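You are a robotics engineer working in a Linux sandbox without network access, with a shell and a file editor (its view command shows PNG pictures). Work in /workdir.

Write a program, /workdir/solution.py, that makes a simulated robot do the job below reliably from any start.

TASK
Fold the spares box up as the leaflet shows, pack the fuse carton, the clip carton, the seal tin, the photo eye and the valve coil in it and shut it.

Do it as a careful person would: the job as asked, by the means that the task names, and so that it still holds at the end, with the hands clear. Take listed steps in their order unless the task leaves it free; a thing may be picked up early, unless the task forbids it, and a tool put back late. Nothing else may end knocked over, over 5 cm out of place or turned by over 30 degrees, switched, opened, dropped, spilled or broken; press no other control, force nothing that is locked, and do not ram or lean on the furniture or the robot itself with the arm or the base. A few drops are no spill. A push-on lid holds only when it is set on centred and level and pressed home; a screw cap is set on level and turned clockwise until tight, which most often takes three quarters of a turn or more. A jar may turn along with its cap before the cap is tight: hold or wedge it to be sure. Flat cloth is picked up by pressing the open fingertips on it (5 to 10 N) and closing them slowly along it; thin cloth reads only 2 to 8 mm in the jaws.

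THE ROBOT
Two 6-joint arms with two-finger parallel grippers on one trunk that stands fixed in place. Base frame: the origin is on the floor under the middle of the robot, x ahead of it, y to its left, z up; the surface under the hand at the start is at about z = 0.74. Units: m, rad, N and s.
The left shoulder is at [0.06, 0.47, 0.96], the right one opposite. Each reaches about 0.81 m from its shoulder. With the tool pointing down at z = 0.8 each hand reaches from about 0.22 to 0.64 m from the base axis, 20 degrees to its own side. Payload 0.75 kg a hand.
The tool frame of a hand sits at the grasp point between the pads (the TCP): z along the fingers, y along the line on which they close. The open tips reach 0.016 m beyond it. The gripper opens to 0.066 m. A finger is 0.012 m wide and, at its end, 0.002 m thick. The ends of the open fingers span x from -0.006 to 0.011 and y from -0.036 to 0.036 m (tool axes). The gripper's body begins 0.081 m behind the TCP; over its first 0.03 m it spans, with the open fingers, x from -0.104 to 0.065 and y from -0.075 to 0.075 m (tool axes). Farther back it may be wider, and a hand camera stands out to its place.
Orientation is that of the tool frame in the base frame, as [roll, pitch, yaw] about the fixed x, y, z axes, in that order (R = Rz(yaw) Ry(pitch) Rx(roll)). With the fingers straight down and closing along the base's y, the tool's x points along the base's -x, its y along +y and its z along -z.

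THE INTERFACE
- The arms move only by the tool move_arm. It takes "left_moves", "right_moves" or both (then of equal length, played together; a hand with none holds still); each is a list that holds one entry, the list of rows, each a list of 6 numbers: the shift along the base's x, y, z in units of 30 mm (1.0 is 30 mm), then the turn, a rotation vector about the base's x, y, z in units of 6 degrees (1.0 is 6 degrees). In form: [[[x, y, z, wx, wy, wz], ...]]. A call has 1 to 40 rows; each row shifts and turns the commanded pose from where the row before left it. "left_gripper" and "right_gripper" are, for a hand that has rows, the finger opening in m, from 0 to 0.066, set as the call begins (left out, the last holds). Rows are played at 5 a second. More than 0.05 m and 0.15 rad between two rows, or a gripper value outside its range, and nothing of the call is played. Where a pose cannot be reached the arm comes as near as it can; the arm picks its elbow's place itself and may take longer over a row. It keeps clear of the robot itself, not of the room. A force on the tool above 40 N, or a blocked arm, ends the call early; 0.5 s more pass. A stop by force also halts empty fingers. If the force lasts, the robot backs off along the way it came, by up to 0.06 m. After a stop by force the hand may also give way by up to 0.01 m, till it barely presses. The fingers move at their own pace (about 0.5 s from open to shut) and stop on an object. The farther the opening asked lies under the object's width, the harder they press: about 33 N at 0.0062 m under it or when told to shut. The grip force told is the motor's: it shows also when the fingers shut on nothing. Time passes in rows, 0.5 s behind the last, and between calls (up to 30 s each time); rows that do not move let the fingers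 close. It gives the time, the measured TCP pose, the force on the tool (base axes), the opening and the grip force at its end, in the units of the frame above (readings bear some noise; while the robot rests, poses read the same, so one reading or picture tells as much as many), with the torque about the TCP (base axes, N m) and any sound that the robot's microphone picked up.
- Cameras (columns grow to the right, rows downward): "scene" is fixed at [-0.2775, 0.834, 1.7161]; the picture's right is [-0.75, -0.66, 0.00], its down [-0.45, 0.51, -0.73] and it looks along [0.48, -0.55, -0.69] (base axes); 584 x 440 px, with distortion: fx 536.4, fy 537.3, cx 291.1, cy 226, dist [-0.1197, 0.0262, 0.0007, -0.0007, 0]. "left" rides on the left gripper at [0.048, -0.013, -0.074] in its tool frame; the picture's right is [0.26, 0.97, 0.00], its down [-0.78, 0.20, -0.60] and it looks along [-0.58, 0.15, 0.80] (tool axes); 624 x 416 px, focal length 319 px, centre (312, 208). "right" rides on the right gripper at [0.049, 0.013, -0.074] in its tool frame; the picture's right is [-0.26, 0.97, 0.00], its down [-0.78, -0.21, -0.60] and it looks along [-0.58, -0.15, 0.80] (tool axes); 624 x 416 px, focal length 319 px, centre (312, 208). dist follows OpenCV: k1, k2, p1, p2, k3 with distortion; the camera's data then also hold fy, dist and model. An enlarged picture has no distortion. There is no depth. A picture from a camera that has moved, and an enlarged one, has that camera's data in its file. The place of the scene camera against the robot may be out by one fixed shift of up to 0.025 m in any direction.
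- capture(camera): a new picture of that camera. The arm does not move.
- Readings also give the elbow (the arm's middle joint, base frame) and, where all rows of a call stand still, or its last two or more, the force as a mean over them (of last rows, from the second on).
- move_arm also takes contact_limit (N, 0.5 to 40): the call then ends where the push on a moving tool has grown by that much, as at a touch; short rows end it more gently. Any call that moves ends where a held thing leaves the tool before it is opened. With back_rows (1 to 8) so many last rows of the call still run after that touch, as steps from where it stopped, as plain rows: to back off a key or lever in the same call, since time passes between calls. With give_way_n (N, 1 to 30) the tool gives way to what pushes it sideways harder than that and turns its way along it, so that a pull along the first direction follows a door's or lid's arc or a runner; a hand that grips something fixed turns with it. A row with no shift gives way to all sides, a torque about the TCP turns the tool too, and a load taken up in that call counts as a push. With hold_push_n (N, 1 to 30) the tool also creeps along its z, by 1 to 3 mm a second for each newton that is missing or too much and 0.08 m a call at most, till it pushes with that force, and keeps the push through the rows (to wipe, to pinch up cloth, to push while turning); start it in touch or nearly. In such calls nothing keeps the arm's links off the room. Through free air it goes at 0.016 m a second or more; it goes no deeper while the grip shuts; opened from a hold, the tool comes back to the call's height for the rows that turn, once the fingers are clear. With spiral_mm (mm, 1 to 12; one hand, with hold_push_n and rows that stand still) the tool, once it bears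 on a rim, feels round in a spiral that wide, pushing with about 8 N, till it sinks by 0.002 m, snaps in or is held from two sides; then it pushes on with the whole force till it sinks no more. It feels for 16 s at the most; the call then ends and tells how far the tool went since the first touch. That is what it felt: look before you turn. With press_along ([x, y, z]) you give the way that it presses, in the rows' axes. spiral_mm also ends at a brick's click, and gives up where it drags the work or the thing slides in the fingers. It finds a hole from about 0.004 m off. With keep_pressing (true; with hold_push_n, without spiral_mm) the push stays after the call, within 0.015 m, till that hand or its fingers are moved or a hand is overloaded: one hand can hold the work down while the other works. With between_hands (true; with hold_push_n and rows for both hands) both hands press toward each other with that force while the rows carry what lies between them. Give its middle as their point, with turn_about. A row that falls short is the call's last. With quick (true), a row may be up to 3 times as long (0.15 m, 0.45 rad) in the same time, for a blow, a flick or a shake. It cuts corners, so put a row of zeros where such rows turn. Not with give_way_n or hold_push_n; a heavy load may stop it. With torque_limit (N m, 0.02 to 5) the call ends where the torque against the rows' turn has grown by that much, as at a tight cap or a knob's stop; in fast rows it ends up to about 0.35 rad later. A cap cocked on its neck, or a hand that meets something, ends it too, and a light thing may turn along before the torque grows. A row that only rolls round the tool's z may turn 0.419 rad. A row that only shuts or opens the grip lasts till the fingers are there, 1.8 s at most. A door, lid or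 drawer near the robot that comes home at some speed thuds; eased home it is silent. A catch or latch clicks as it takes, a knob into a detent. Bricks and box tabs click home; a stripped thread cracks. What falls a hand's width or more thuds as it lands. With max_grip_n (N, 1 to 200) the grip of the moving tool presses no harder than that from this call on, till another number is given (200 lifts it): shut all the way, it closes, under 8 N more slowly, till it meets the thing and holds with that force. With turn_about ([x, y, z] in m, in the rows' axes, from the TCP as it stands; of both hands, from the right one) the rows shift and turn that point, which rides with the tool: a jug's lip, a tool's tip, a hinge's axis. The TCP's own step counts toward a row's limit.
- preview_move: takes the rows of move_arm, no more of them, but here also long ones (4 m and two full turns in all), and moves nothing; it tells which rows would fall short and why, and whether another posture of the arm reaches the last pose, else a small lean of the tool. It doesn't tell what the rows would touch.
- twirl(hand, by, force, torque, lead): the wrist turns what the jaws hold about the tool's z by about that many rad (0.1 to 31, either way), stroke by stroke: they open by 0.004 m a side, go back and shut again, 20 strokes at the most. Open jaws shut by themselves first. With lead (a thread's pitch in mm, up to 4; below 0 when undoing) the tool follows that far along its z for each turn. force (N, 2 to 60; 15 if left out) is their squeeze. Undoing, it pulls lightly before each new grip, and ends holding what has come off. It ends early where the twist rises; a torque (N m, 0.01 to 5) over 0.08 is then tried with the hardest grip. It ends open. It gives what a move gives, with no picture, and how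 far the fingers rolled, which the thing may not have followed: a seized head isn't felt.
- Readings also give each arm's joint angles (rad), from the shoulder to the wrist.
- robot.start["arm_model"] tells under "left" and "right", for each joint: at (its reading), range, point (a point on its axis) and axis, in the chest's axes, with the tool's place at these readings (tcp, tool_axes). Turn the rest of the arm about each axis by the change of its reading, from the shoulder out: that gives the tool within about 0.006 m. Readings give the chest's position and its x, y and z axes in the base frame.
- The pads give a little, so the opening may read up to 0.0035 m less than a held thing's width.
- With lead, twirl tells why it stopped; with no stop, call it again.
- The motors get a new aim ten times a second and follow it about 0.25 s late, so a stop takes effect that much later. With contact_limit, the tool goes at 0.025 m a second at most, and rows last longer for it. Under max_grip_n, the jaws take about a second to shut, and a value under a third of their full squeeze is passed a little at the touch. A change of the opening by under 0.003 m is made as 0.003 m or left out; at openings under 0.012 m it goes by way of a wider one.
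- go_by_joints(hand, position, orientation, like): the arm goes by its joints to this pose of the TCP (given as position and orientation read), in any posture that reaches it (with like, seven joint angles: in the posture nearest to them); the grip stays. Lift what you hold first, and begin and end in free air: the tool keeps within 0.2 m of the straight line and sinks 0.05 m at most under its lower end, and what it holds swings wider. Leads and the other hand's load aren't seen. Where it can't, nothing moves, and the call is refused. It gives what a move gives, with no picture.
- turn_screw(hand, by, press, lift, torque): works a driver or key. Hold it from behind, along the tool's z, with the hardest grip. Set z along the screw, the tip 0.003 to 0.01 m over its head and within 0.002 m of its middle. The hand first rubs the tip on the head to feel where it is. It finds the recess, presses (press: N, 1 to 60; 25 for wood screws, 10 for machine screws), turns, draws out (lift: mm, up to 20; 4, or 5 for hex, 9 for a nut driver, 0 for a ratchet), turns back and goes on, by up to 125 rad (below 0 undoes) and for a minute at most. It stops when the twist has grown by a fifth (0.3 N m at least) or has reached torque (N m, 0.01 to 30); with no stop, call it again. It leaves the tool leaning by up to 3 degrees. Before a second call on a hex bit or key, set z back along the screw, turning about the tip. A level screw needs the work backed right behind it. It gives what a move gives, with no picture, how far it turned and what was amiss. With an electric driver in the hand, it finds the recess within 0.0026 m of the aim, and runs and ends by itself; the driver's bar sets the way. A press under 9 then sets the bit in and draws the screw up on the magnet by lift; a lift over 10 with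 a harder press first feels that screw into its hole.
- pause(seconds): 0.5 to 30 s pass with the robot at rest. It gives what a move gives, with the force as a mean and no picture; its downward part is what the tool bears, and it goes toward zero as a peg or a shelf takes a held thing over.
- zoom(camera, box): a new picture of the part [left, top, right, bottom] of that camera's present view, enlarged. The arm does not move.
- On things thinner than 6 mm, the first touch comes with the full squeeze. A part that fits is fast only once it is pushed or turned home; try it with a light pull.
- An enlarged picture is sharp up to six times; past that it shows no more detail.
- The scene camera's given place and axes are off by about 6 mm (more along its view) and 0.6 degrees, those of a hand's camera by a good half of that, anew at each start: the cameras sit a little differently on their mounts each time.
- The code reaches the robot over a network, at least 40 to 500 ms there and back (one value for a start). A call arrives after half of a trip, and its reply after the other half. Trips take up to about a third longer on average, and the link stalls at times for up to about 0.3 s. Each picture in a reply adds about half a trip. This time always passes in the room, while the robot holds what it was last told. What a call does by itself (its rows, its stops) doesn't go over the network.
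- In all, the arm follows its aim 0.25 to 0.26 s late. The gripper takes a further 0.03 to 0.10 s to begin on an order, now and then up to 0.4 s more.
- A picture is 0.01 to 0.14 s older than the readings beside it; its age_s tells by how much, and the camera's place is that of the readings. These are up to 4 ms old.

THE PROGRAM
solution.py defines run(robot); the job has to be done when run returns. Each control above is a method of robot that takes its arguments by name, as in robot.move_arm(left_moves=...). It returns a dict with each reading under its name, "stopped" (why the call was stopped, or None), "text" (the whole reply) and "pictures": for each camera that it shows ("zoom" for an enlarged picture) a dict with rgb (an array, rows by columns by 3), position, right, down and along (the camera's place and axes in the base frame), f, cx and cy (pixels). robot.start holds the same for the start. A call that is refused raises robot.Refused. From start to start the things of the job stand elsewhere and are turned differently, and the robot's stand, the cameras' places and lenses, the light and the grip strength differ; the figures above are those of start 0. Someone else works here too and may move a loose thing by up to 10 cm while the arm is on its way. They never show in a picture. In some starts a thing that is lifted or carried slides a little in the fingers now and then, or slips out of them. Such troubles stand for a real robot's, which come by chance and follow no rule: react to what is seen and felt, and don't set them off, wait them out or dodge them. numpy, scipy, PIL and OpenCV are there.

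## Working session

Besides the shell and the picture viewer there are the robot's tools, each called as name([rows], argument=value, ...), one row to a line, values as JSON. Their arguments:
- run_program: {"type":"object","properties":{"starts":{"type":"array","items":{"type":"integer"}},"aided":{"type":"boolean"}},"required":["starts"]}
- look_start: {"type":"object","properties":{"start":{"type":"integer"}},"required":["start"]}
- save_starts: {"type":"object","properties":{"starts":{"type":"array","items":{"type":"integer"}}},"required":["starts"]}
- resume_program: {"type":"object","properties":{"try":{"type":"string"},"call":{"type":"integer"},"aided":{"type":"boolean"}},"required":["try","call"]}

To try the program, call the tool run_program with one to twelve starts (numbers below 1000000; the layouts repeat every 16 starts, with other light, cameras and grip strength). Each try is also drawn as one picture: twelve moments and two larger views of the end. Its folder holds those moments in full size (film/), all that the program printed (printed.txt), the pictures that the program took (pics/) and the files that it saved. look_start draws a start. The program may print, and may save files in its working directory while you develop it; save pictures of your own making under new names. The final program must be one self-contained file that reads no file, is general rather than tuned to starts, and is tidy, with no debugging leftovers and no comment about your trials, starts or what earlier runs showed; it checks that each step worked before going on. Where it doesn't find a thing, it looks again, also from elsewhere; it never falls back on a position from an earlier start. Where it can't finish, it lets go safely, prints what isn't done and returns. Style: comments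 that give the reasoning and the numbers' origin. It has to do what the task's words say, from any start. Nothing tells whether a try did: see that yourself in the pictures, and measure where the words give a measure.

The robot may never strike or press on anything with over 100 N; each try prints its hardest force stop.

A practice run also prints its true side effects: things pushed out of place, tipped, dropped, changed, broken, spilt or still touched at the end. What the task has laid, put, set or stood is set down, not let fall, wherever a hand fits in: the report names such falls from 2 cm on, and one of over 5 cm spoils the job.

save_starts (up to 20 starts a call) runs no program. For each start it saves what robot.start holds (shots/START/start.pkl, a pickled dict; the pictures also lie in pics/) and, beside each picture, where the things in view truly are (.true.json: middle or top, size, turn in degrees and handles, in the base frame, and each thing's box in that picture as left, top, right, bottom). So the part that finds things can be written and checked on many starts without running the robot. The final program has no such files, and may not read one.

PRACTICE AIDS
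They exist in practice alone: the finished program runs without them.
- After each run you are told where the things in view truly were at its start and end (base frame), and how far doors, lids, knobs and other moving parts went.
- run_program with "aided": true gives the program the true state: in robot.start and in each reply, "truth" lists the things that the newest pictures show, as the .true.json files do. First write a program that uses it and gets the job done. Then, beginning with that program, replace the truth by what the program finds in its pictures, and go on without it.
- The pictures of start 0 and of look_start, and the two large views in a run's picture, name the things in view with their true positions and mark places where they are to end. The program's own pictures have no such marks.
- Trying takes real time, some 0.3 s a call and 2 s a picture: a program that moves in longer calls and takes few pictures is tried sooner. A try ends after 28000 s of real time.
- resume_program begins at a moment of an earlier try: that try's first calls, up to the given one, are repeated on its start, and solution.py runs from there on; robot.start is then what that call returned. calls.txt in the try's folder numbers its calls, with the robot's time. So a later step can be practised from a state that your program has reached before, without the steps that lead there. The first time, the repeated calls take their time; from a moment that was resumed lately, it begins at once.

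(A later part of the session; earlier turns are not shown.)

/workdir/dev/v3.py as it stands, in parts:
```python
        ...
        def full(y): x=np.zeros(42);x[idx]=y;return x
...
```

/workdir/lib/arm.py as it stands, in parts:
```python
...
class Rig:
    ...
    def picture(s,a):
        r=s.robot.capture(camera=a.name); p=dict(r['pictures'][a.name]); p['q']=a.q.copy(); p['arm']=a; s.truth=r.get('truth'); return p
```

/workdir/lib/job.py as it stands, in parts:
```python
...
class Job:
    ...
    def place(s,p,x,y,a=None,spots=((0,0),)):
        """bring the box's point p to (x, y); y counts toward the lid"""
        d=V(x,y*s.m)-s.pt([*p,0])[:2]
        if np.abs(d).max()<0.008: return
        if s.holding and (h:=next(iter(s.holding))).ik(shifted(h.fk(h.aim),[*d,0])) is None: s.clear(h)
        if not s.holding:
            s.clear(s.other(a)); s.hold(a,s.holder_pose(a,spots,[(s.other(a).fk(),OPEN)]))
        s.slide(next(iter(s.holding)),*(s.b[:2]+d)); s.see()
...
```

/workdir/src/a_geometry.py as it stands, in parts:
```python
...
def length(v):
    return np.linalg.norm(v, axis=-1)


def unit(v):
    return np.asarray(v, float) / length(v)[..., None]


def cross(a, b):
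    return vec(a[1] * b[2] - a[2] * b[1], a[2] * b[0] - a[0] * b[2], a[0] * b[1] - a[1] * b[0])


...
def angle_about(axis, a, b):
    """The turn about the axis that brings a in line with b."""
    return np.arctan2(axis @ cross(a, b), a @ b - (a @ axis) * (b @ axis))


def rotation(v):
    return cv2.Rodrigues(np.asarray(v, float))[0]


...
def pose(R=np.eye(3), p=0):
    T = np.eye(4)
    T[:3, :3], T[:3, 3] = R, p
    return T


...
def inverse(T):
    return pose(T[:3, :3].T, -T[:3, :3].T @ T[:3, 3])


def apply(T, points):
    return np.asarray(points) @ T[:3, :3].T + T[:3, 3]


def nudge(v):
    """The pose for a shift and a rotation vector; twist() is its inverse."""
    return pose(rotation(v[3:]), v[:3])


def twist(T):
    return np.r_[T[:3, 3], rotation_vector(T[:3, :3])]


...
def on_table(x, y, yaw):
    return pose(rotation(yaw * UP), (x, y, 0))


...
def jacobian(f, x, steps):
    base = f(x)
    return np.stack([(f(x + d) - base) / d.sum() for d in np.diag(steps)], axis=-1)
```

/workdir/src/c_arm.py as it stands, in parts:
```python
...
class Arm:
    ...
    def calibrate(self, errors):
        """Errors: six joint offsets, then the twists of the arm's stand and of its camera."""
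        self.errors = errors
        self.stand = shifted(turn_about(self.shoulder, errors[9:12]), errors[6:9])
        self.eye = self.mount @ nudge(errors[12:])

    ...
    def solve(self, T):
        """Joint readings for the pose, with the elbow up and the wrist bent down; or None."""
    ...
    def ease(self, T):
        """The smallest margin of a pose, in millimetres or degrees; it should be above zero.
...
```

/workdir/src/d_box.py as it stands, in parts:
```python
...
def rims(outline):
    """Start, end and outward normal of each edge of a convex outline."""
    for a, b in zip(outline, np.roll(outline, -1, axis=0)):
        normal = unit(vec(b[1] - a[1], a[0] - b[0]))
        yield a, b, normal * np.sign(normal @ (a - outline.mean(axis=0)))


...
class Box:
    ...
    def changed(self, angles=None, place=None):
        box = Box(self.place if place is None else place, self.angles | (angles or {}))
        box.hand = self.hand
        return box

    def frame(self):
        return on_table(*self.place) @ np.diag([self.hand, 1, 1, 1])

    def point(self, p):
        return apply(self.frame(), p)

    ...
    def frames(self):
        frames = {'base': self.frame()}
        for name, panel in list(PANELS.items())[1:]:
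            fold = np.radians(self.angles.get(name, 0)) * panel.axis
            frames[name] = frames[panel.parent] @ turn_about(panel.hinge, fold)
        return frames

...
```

View /tmp/a.png

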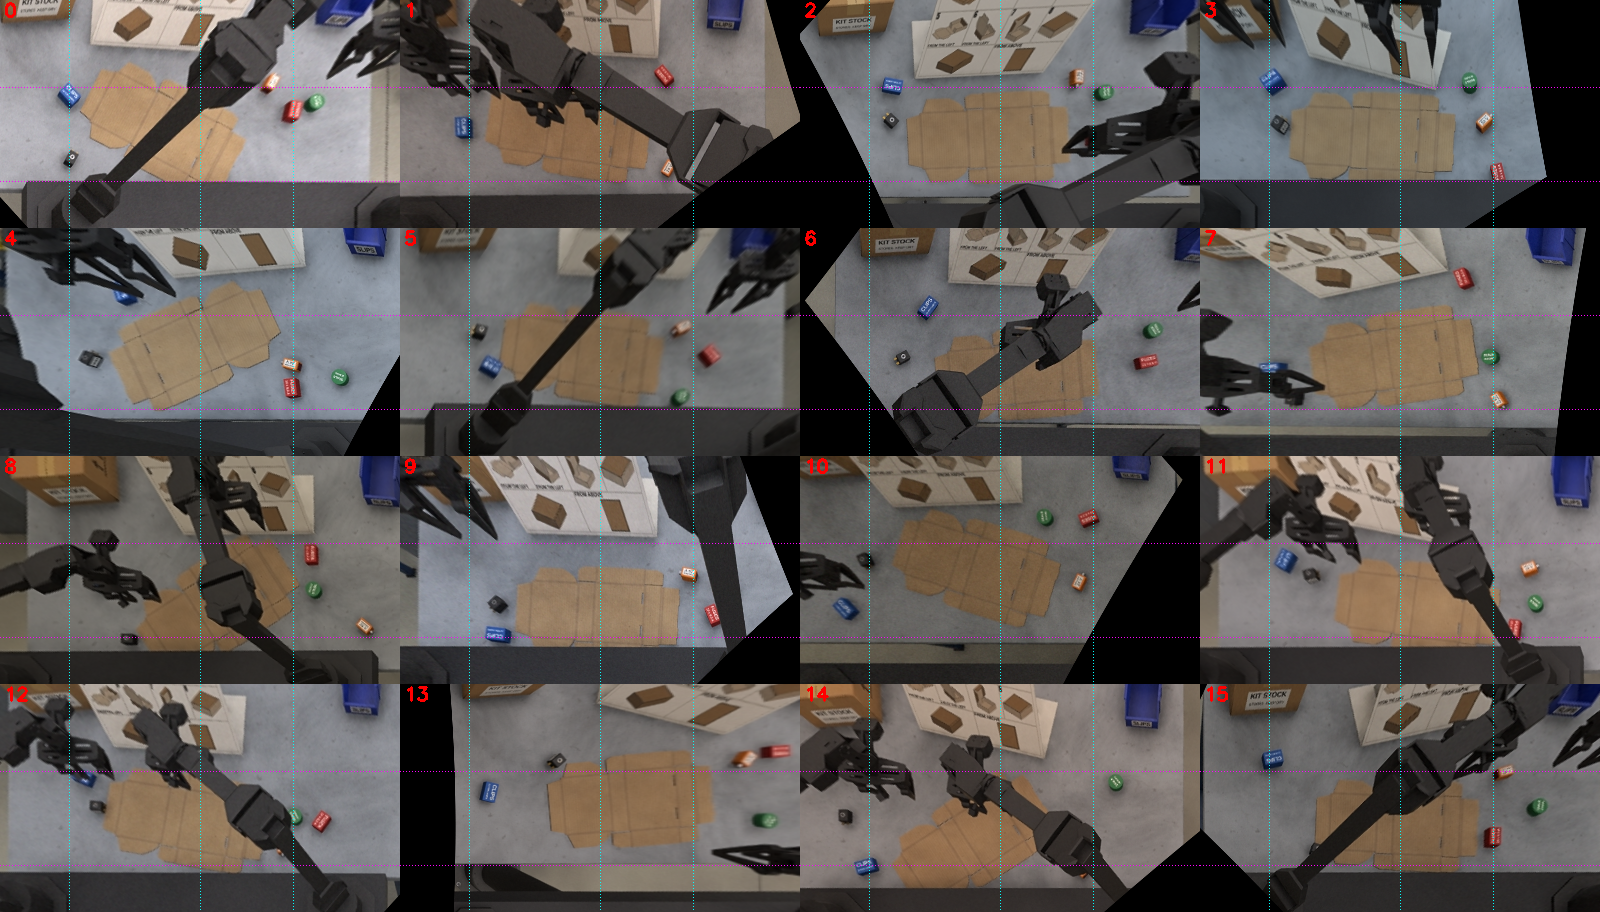

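```bash
cd /workdir
cat > src/e_sight.py <<'E'
# ------------------------------------------------------------------------------------- sight
# Only the hand cameras are used: they share the errors of the arms that carry them.

FOCAL = 319.0  # pixels; for planning views only, since each picture tells its own


class View:
    """A hand camera's picture, with the table's colour taken as neutral."""

    def __init__(self, picture, arm, tint=None):
        self.arm, self.q, self.camera = arm, arm.q, arm.camera()
        self.f, self.centre = picture['f'], vec(picture['cx'], picture['cy']) - 0.5
        rgb = cv2.GaussianBlur(picture['rgb'].astype(np.float32), (0, 0), 0.7) + 4
        self.size = vec(rgb.shape[1], rgb.shape[0])
        self.tint = table_tint(rgb) if tint is None else tint
        rgb = rgb / self.tint
        self.rgb = rgb / np.percentile(rgb.mean(axis=2), 70)  # the camera sets its own exposure
        self.light = np.log(self.rgb.mean(axis=2))
        self.warmth = np.log(rgb[..., 0] / rgb[..., 2])  # 0 on the table and 0.5 on card, even in shade

    def project(self, points):
        """Pixels of points given in the camera's frame."""
        return self.centre + self.f * points[..., :2] / np.maximum(points[..., 2:], 1)

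    def rays(self, pixels):
        return np.concatenate([(pixels - self.centre) / self.f, np.ones_like(pixels[..., :1])], axis=-1)

    def ground(self, pixels, height=0):
        """Where the pixels' rays meet a level at that height."""
        rays = self.rays(pixels) @ self.camera[:3, :3].T
        return self.camera[:3, 3] + rays * (height - self.camera[2, 3]) / np.minimum(rays[..., 2:], -0.01)

    def sample(self, pixels):
        """Warmth and light at the pixels, and whether they show card or table.

        What is dark is the robot and tells nothing, nor does what lies off the picture.
        """
        at = np.moveaxis(pixels, -1, 0)[::-1]
        warmth = map_coordinates(self.warmth, at, order=1)
        light = map_coordinates(self.light, at, order=1, cval=-9)
        card = (warmth > 0.22) & (warmth < 1.0) & (light > -1.7)
        return warmth, light, card, (warmth < 0.17) & (light > -0.7)


def table_tint(rgb):
    """The colour of the table: the largest bright thing in view that has next to no colour."""
    pixels = rgb[::4, ::4].reshape(-1, 3)
    pixels = pixels[pixels.mean(axis=1) > np.median(pixels.mean(axis=1))]
    warmth = np.log(pixels[:, 0] / pixels[:, 2])
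    tint = np.median(pixels[warmth < np.percentile(warmth, 15) + 0.08], axis=0)
    return tint / tint.mean()


def rim_points():
    """Panel number, place and outward normal of points 7 mm apart on all rims."""
    rows = []
    for k, panel in enumerate(PANELS.values()):
        for a, b, normal in rims(panel.outline):
            count = int(length(b - a) / 7)
            rows += [(k, *(a + (b - a) * (i + 0.5) / count), CARD / 2, *normal, 0) for i in range(count)]
    rows = np.array(rows)
    return rows[:, 0].astype(int), rows[:, 1:4], rows[:, 4:]


RIM_PANEL, RIM_POINT, RIM_NORMAL = rim_points()
# Each panel as the planes that bound it: normal and distance.
FACES = [np.array([(0, 0, 1, CARD), (0, 0, -1, 0)] + [(*n, 0, n @ a) for a, _, n in rims(panel.outline)])
         for panel in PANELS.values()]


def seen_frames(box, camera):
    return inverse(camera) @ np.array(list(box.frames().values()))


def card_depth(frames, rays):
    """How far ahead of the camera each ray first meets card; infinite where it does not."""
    depth = np.full(len(rays), np.inf)
    for T, faces in zip(frames, FACES):
        normals = T[:3, :3] @ faces[:, :3].T
        slopes = rays @ normals
        crossings = (faces[:, 3] + T[:3, 3] @ normals) / np.where(slopes == 0, 1e-9, slopes)
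        enter = np.where(slopes < 0, crossings, 0).max(axis=1)
        leave = np.where(slopes >= 0, crossings, np.inf).min(axis=1)
        depth = np.where(enter < leave, np.minimum(depth, enter), depth)
    return depth


class Edges:
    """The rims that a view should show: against the table (outline) or against farther card."""

    def __init__(self, view, frames):
        R, origin = frames[RIM_PANEL, :3, :3], frames[RIM_PANEL, :3, 3]
        middle = np.einsum('nij,nj->ni', R, RIM_POINT) + origin
        outward = np.einsum('nij,nj->ni', R, RIM_NORMAL)
        # Of a rim's two corners, the one counts where a face in view meets a hidden one.
        corner = -CARD / 2 * np.sign((middle * R[:, :, 2]).sum(axis=1) * (middle * outward).sum(axis=1))
        points = middle + corner[:, None] * R[:, :, 2]
        pixels = view.project(points)
        normals = unit((view.project(points + np.cross(outward, R[:, :, 2])) - pixels)[:, ::-1] * (1, -1) + 1e-9)
        normals *= np.sign((normals * (pixels - view.project(middle - outward))).sum(axis=1))[:, None]
        keep = np.flatnonzero((points[:, 2] > 40) & (abs(pixels - view.centre) < view.size / 2 - 4).all(axis=1))
        inside, outside = (card_depth(frames, view.rays(pixels[keep] + step * normals[keep])) - points[keep, 2]
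                           for step in (-0.5, 3))
        shown = (inside > -5) & (outside > 10)
        keep = keep[shown]
        self.view, self.panels, self.outline = view, RIM_PANEL[keep], np.isinf(outside[shown])
        self.points = RIM_POINT[keep] + corner[keep, None] * UP
        self.pixels, self.normals = pixels[keep], normals[keep]

    def moved(self, frames):
        """How many pixels outward the edges would lie with the panels at these frames."""
        T = frames[self.panels]
        points = np.einsum('nij,nj->ni', T[:, :3, :3], self.points) + T[:, :3, 3]
        return ((self.view.project(points) - self.pixels) * self.normals).sum(axis=1)

    def match(self, reach):
        """Offset and strength (0 to 1) of the picture's best edge within reach of each point.

        The third result tells which points are not hidden by the robot.
        """
        steps = np.arange(-reach - 4, reach + 5)
        warmth, light, card, table = self.view.sample(
            self.pixels[:, None] + steps[:, None] * self.normals[:, None])
        outline = (warmth[:, 2:-4] - warmth[:, 4:-2]) / 0.15 * (card[:, :-6] & table[:, 6:])
        shading = abs(light[:, 2:-4] - light[:, 4:-2]) / 0.12 * (card[:, :-6] & card[:, 6:])
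        edge = np.where(self.outline[:, None], outline, shading)
        k = 1 + np.argmax(edge[:, 1:-1] * (1 - 0.5 * (steps[4:-4] / reach) ** 2), axis=1)
        before, peak, after = (edge[np.arange(len(k)), k + i] for i in (-1, 0, 1))
        between = np.clip((after - before) / np.maximum(4 * peak - 2 * before - 2 * after, 1e-6), -1, 1)
        known = (card | table)[:, [reach, reach + 8]].all(axis=1)
        return steps[k + 3] + between, np.clip(peak, 0, 1) ** 2, known

    def agreement(self):
        """For each point in plain view, how well the picture bears it out (0 to 1)."""
        offsets, strength, known = self.match(3)
        return (strength / (1 + (offsets / 2.5) ** 4))[known], self.outline[known]


def fit_edges(view, model, x, expected, spread, reaches):
    """The parameters for which the model's edges lie on the picture's, and their covariance.

    model(x) gives the panels' frames as the camera sees them. Edges are sought ever nearer.
    """
    for reach in reaches:
        edges = Edges(view, model(x))
        offsets, strength, _ = edges.match(reach)
        J = jacobian(lambda x: edges.moved(model(x)), x, spread / 1000)
        step, noise = np.zeros(len(x)), reach / 5
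        for _ in range(6):
            # Neighbouring points err together, so eight of them count as one.
            weights = strength / (noise ** 2 + (offsets - J @ step) ** 2) / 8
            certainty = J.T @ (J * weights[:, None]) + np.diag(spread ** -2.0)
            step = np.linalg.solve(certainty, J.T @ (weights * offsets) - (x - expected) / spread ** 2)
        x = x + step
    return x, np.linalg.inv(certainty)


def fits(view, frames):
    """Whether enough of the outline is in view, and nearly all of that where it should be."""
    agreement, outline = Edges(view, frames).agreement()
    return outline.sum() >= 25 and agreement[outline].mean() > 0.65


def measure_camera(view, box):
    """The camera's pose in the frame of a box of known shape and its covariance; or None."""
    def model(x):
        return seen_frames(box, view.camera @ nudge(x))

    x, covariance = fit_edges(view, model, np.zeros(6), 0, np.repeat((15, 0.06), 3), (40, 40, 24, 12, 6, 3, 2))
    if fits(view, model(x)):
        return inverse(on_table(*box.place)) @ view.camera @ nudge(x), covariance
    return None


def measure_box(view, box, unsure=()):
    """The box as the view shows it, starting from the expected one; or None.

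    Creases that were folded before may have crept by 2 degrees. The unsure ones, just worked
    on, may stand anywhere. The calibrated camera is good to 0.5 mm and 0.1 degrees.
    """
    names = [name for name in HINGES if name in unsure or box.angles[name]]
    expected = np.r_[np.zeros(6), box.place, [box.angles[name] for name in names]]
    spread = np.r_[np.repeat((0.5, 0.002), 3), 20, 20, 0.1, [15 if name in unsure else 2 for name in names]]

    def shape(x):
        return box.changed(dict(zip(names, x[9:])), x[6:9])

    def model(x):
        return seen_frames(shape(x), view.camera @ nudge(x[:6]))

    def score(x, k, angle):
        x = np.r_[x[:k], angle, x[k + 1:]]
        return (Edges(view, model(x)).agreement()[0] - 0.4).sum() - abs(angle - expected[k]) / 20

    x, _ = fit_edges(view, model, expected, expected, spread, (30, 16, 8, 4))
    for name in unsure:
        k = 9 + names.index(name)
        x[k] = max([x[k], *np.arange(0, expected[k] + 40, 3)], key=lambda angle: score(x, k, angle))
    x, _ = fit_edges(view, model, x, expected, spread, (5, 3, 3))
    return shape(x) if fits(view, model(x)) else None


def search_box(view, box, yaws):
    """Where a box of this shape may lie, best guess first, one for each yaw.

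    The picture is laid onto the table in 4 mm cells and compared with the box's outline.
    """
    cell, corner = 4, vec(-200, -800)
    grid = corner + cell * np.indices((300, 400)).transpose(1, 2, 0)
    _, _, card, table = view.sample(view.project(apply(inverse(view.camera), np.dstack([grid, 0 * grid[..., 0]]))))
    evidence = card.astype(np.float32) - table
    lens, guesses = view.camera[:3, 3], []
    for yaw in yaws:
        shape = np.zeros((181, 181), np.uint8)
        for name, T in box.changed(place=(*box.place[:2], yaw)).frames().items():
            points = apply(T, POINTS[name])
            points = lens + (points - lens) * lens[2] / np.maximum(lens[2] - points[:, 2:], 50)
            cells = np.rint((points[:, :2] - box.place[:2]) / cell).astype(np.int32) + 90
            cv2.fillConvexPoly(shape, cv2.convexHull(cells[:, ::-1].copy()), 1)
        pattern = 2 * shape.astype(np.float32) - cv2.dilate(shape, np.ones((13, 13)))  # card, ringed by table
        scores = cv2.matchTemplate(evidence, pattern, cv2.TM_CCORR)
        best = vec(*np.unravel_index(scores.argmax(), scores.shape))
        guesses.append((scores.max(), (*(corner + cell * (best + 90)), yaw)))
    return [place for _, place in sorted(guesses, reverse=True)]


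# What an arm's calibration may be out by: joint offsets (the wrist's are the large ones),
# then shift and turn of its stand, then shift and turn of its camera.
ERROR_SPREAD = np.r_[0.012, 0.012, 0.012, 0.05, 0.05, 0.012, np.repeat((7, 0.008, 3, 0.007), 3)]


def calibration_views(arm, box, count):
    """Joint readings for views of the blank that tell most about the arm's errors."""
    random, candidates = np.random.default_rng(0), []
    for _ in range(5000):
        target = box.point((random.uniform(-90, 90), random.uniform(-140, 260), 0))
        heading = angle_about(UP, X, target - arm.shoulder) + random.uniform(-1.5, 1.5)
        R = rotation(heading * UP) @ rotation(random.uniform(2.4, np.pi) * Y) @ rotation(random.uniform(-3, 3) * UP)
        lens = pose(R) @ arm.eye
        T = pose(R, target - random.uniform(220, 340) * lens[:3, 2] - lens[:3, 3])
        steep, free = lens[2, 2] < -0.65, T[2, 3] > 100 and 270 < T[0, 3] < box.place[0] + 50
        if steep and free and arm.ease(T) > 5:
            candidates.append(arm.solve(T))
        if len(candidates) == 70:
            break
    errors = arm.errors

    def slopes(q):
        def change(errors):
            arm.calibrate(errors)
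            return twist(inverse(camera) @ arm.camera(q)) / np.repeat((1.5, 0.004), 3)

        arm.calibrate(errors)
        camera = arm.camera(q)
        return jacobian(change, errors, ERROR_SPREAD / 1000)

    gains = [J.T @ J for J in map(slopes, candidates)]
    arm.calibrate(errors)
    certainty, chosen = np.diag(ERROR_SPREAD ** -2), []
    for _ in range(min(count, len(candidates))):
        k = np.argmax([np.linalg.slogdet(certainty + gain)[1] for gain in gains])
        certainty = certainty + gains.pop(k)
        chosen.append(candidates.pop(k))
    return sorted(chosen, key=lambda q: q[5])


def adjust(arms, sightings, place):
    """Calibrate the arms so that all sightings of the blank agree.

    Returns where the blank lies, and by how many standard deviations each sighting is off.
    """
    floor = np.diag(np.repeat((0.5, 0.0015), 3) ** 2)  # what no calibration explains: flex, reading steps
    scales = [np.linalg.cholesky(np.linalg.inv(covariance + floor)).T for _, _, _, covariance in sightings]
    spread = np.r_[ERROR_SPREAD, ERROR_SPREAD, 100, 100, 0.3]

    def misfit(x):
        for arm, errors in zip(arms, (x[:18], x[18:36])):
            arm.calibrate(errors)
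        blank = on_table(*x[36:])
        return np.concatenate([(x - np.r_[np.zeros(36), place]) / spread] + [
            scale @ twist(inverse(blank @ seen) @ arm.camera(q))
            for (arm, q, seen, _), scale in zip(sightings, scales)])

    x = least_squares(misfit, np.r_[arms[0].errors, arms[1].errors, place],
                      loss='soft_l1', f_scale=2, x_scale=spread, ftol=1e-4).x
    return x[36:], length(misfit(x)[39:].reshape(-1, 6))
E
python - <<'E'
import glob,cv2,numpy as np
fs=['runs/007_start2/pics/037_right.png','runs/007_start2/pics/045_right.png','runs/007_start2/pics/005_left.png']
ims=[cv2.imread(f) for f in fs]
a=ims[0][40:230,500:624]; b=ims[1][40:290,0:250]; c=ims[2][0:170,120:220]
out=np.zeros((760,1500,3),np.uint8)
x=0
for i in (a,b,c):
    i=cv2.resize(i,None,fx=3,fy=3,interpolation=cv2.INTER_CUBIC); out[:i.shape[0],x:x+i.shape[1]]=i; x+=i.shape[1]
cv2.imwrite('/tmp/a.png',out[:, :x])
for im,pts in ((ims[0],[(548,110),(565,85),(580,165),(520,160),(400,80)]),(ims[1],[(185,80),(215,130),(30,150),(120,150)]),(ims[2],[(170,50),(172,135),(140,100),(300,80)])):
    print([tuple(im[y,x,::-1]) for x,y in pts])
E
```

```text
[(np.uint8(238), np.uint8(233), np.uint8(223)), (np.uint8(179), np.uint8(183), np.uint8(180)), (np.uint8(75), np.uint8(102), np.uint8(87)), (np.uint8(153), np.uint8(162), np.uint8(166)), (np.uint8(153), np.uint8(133), np.uint8(100))]
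[(np.uint8(136), np.uint8(41), np.uint8(40)), (np.uint8(185), np.uint8(94), np.uint8(93)), (np.uint8(89), np.uint8(147), np.uint8(106)), (np.uint8(131), np.uint8(138), np.uint8(142))]
[(np.uint8(57), np.uint8(100), np.uint8(177)), (np.uint8(55), np.uint8(53), np.uint8(52)), (np.uint8(145), np.uint8(147), np.uint8(148)), (np.uint8(162), np.uint8(130), np.uint8(95))]
```

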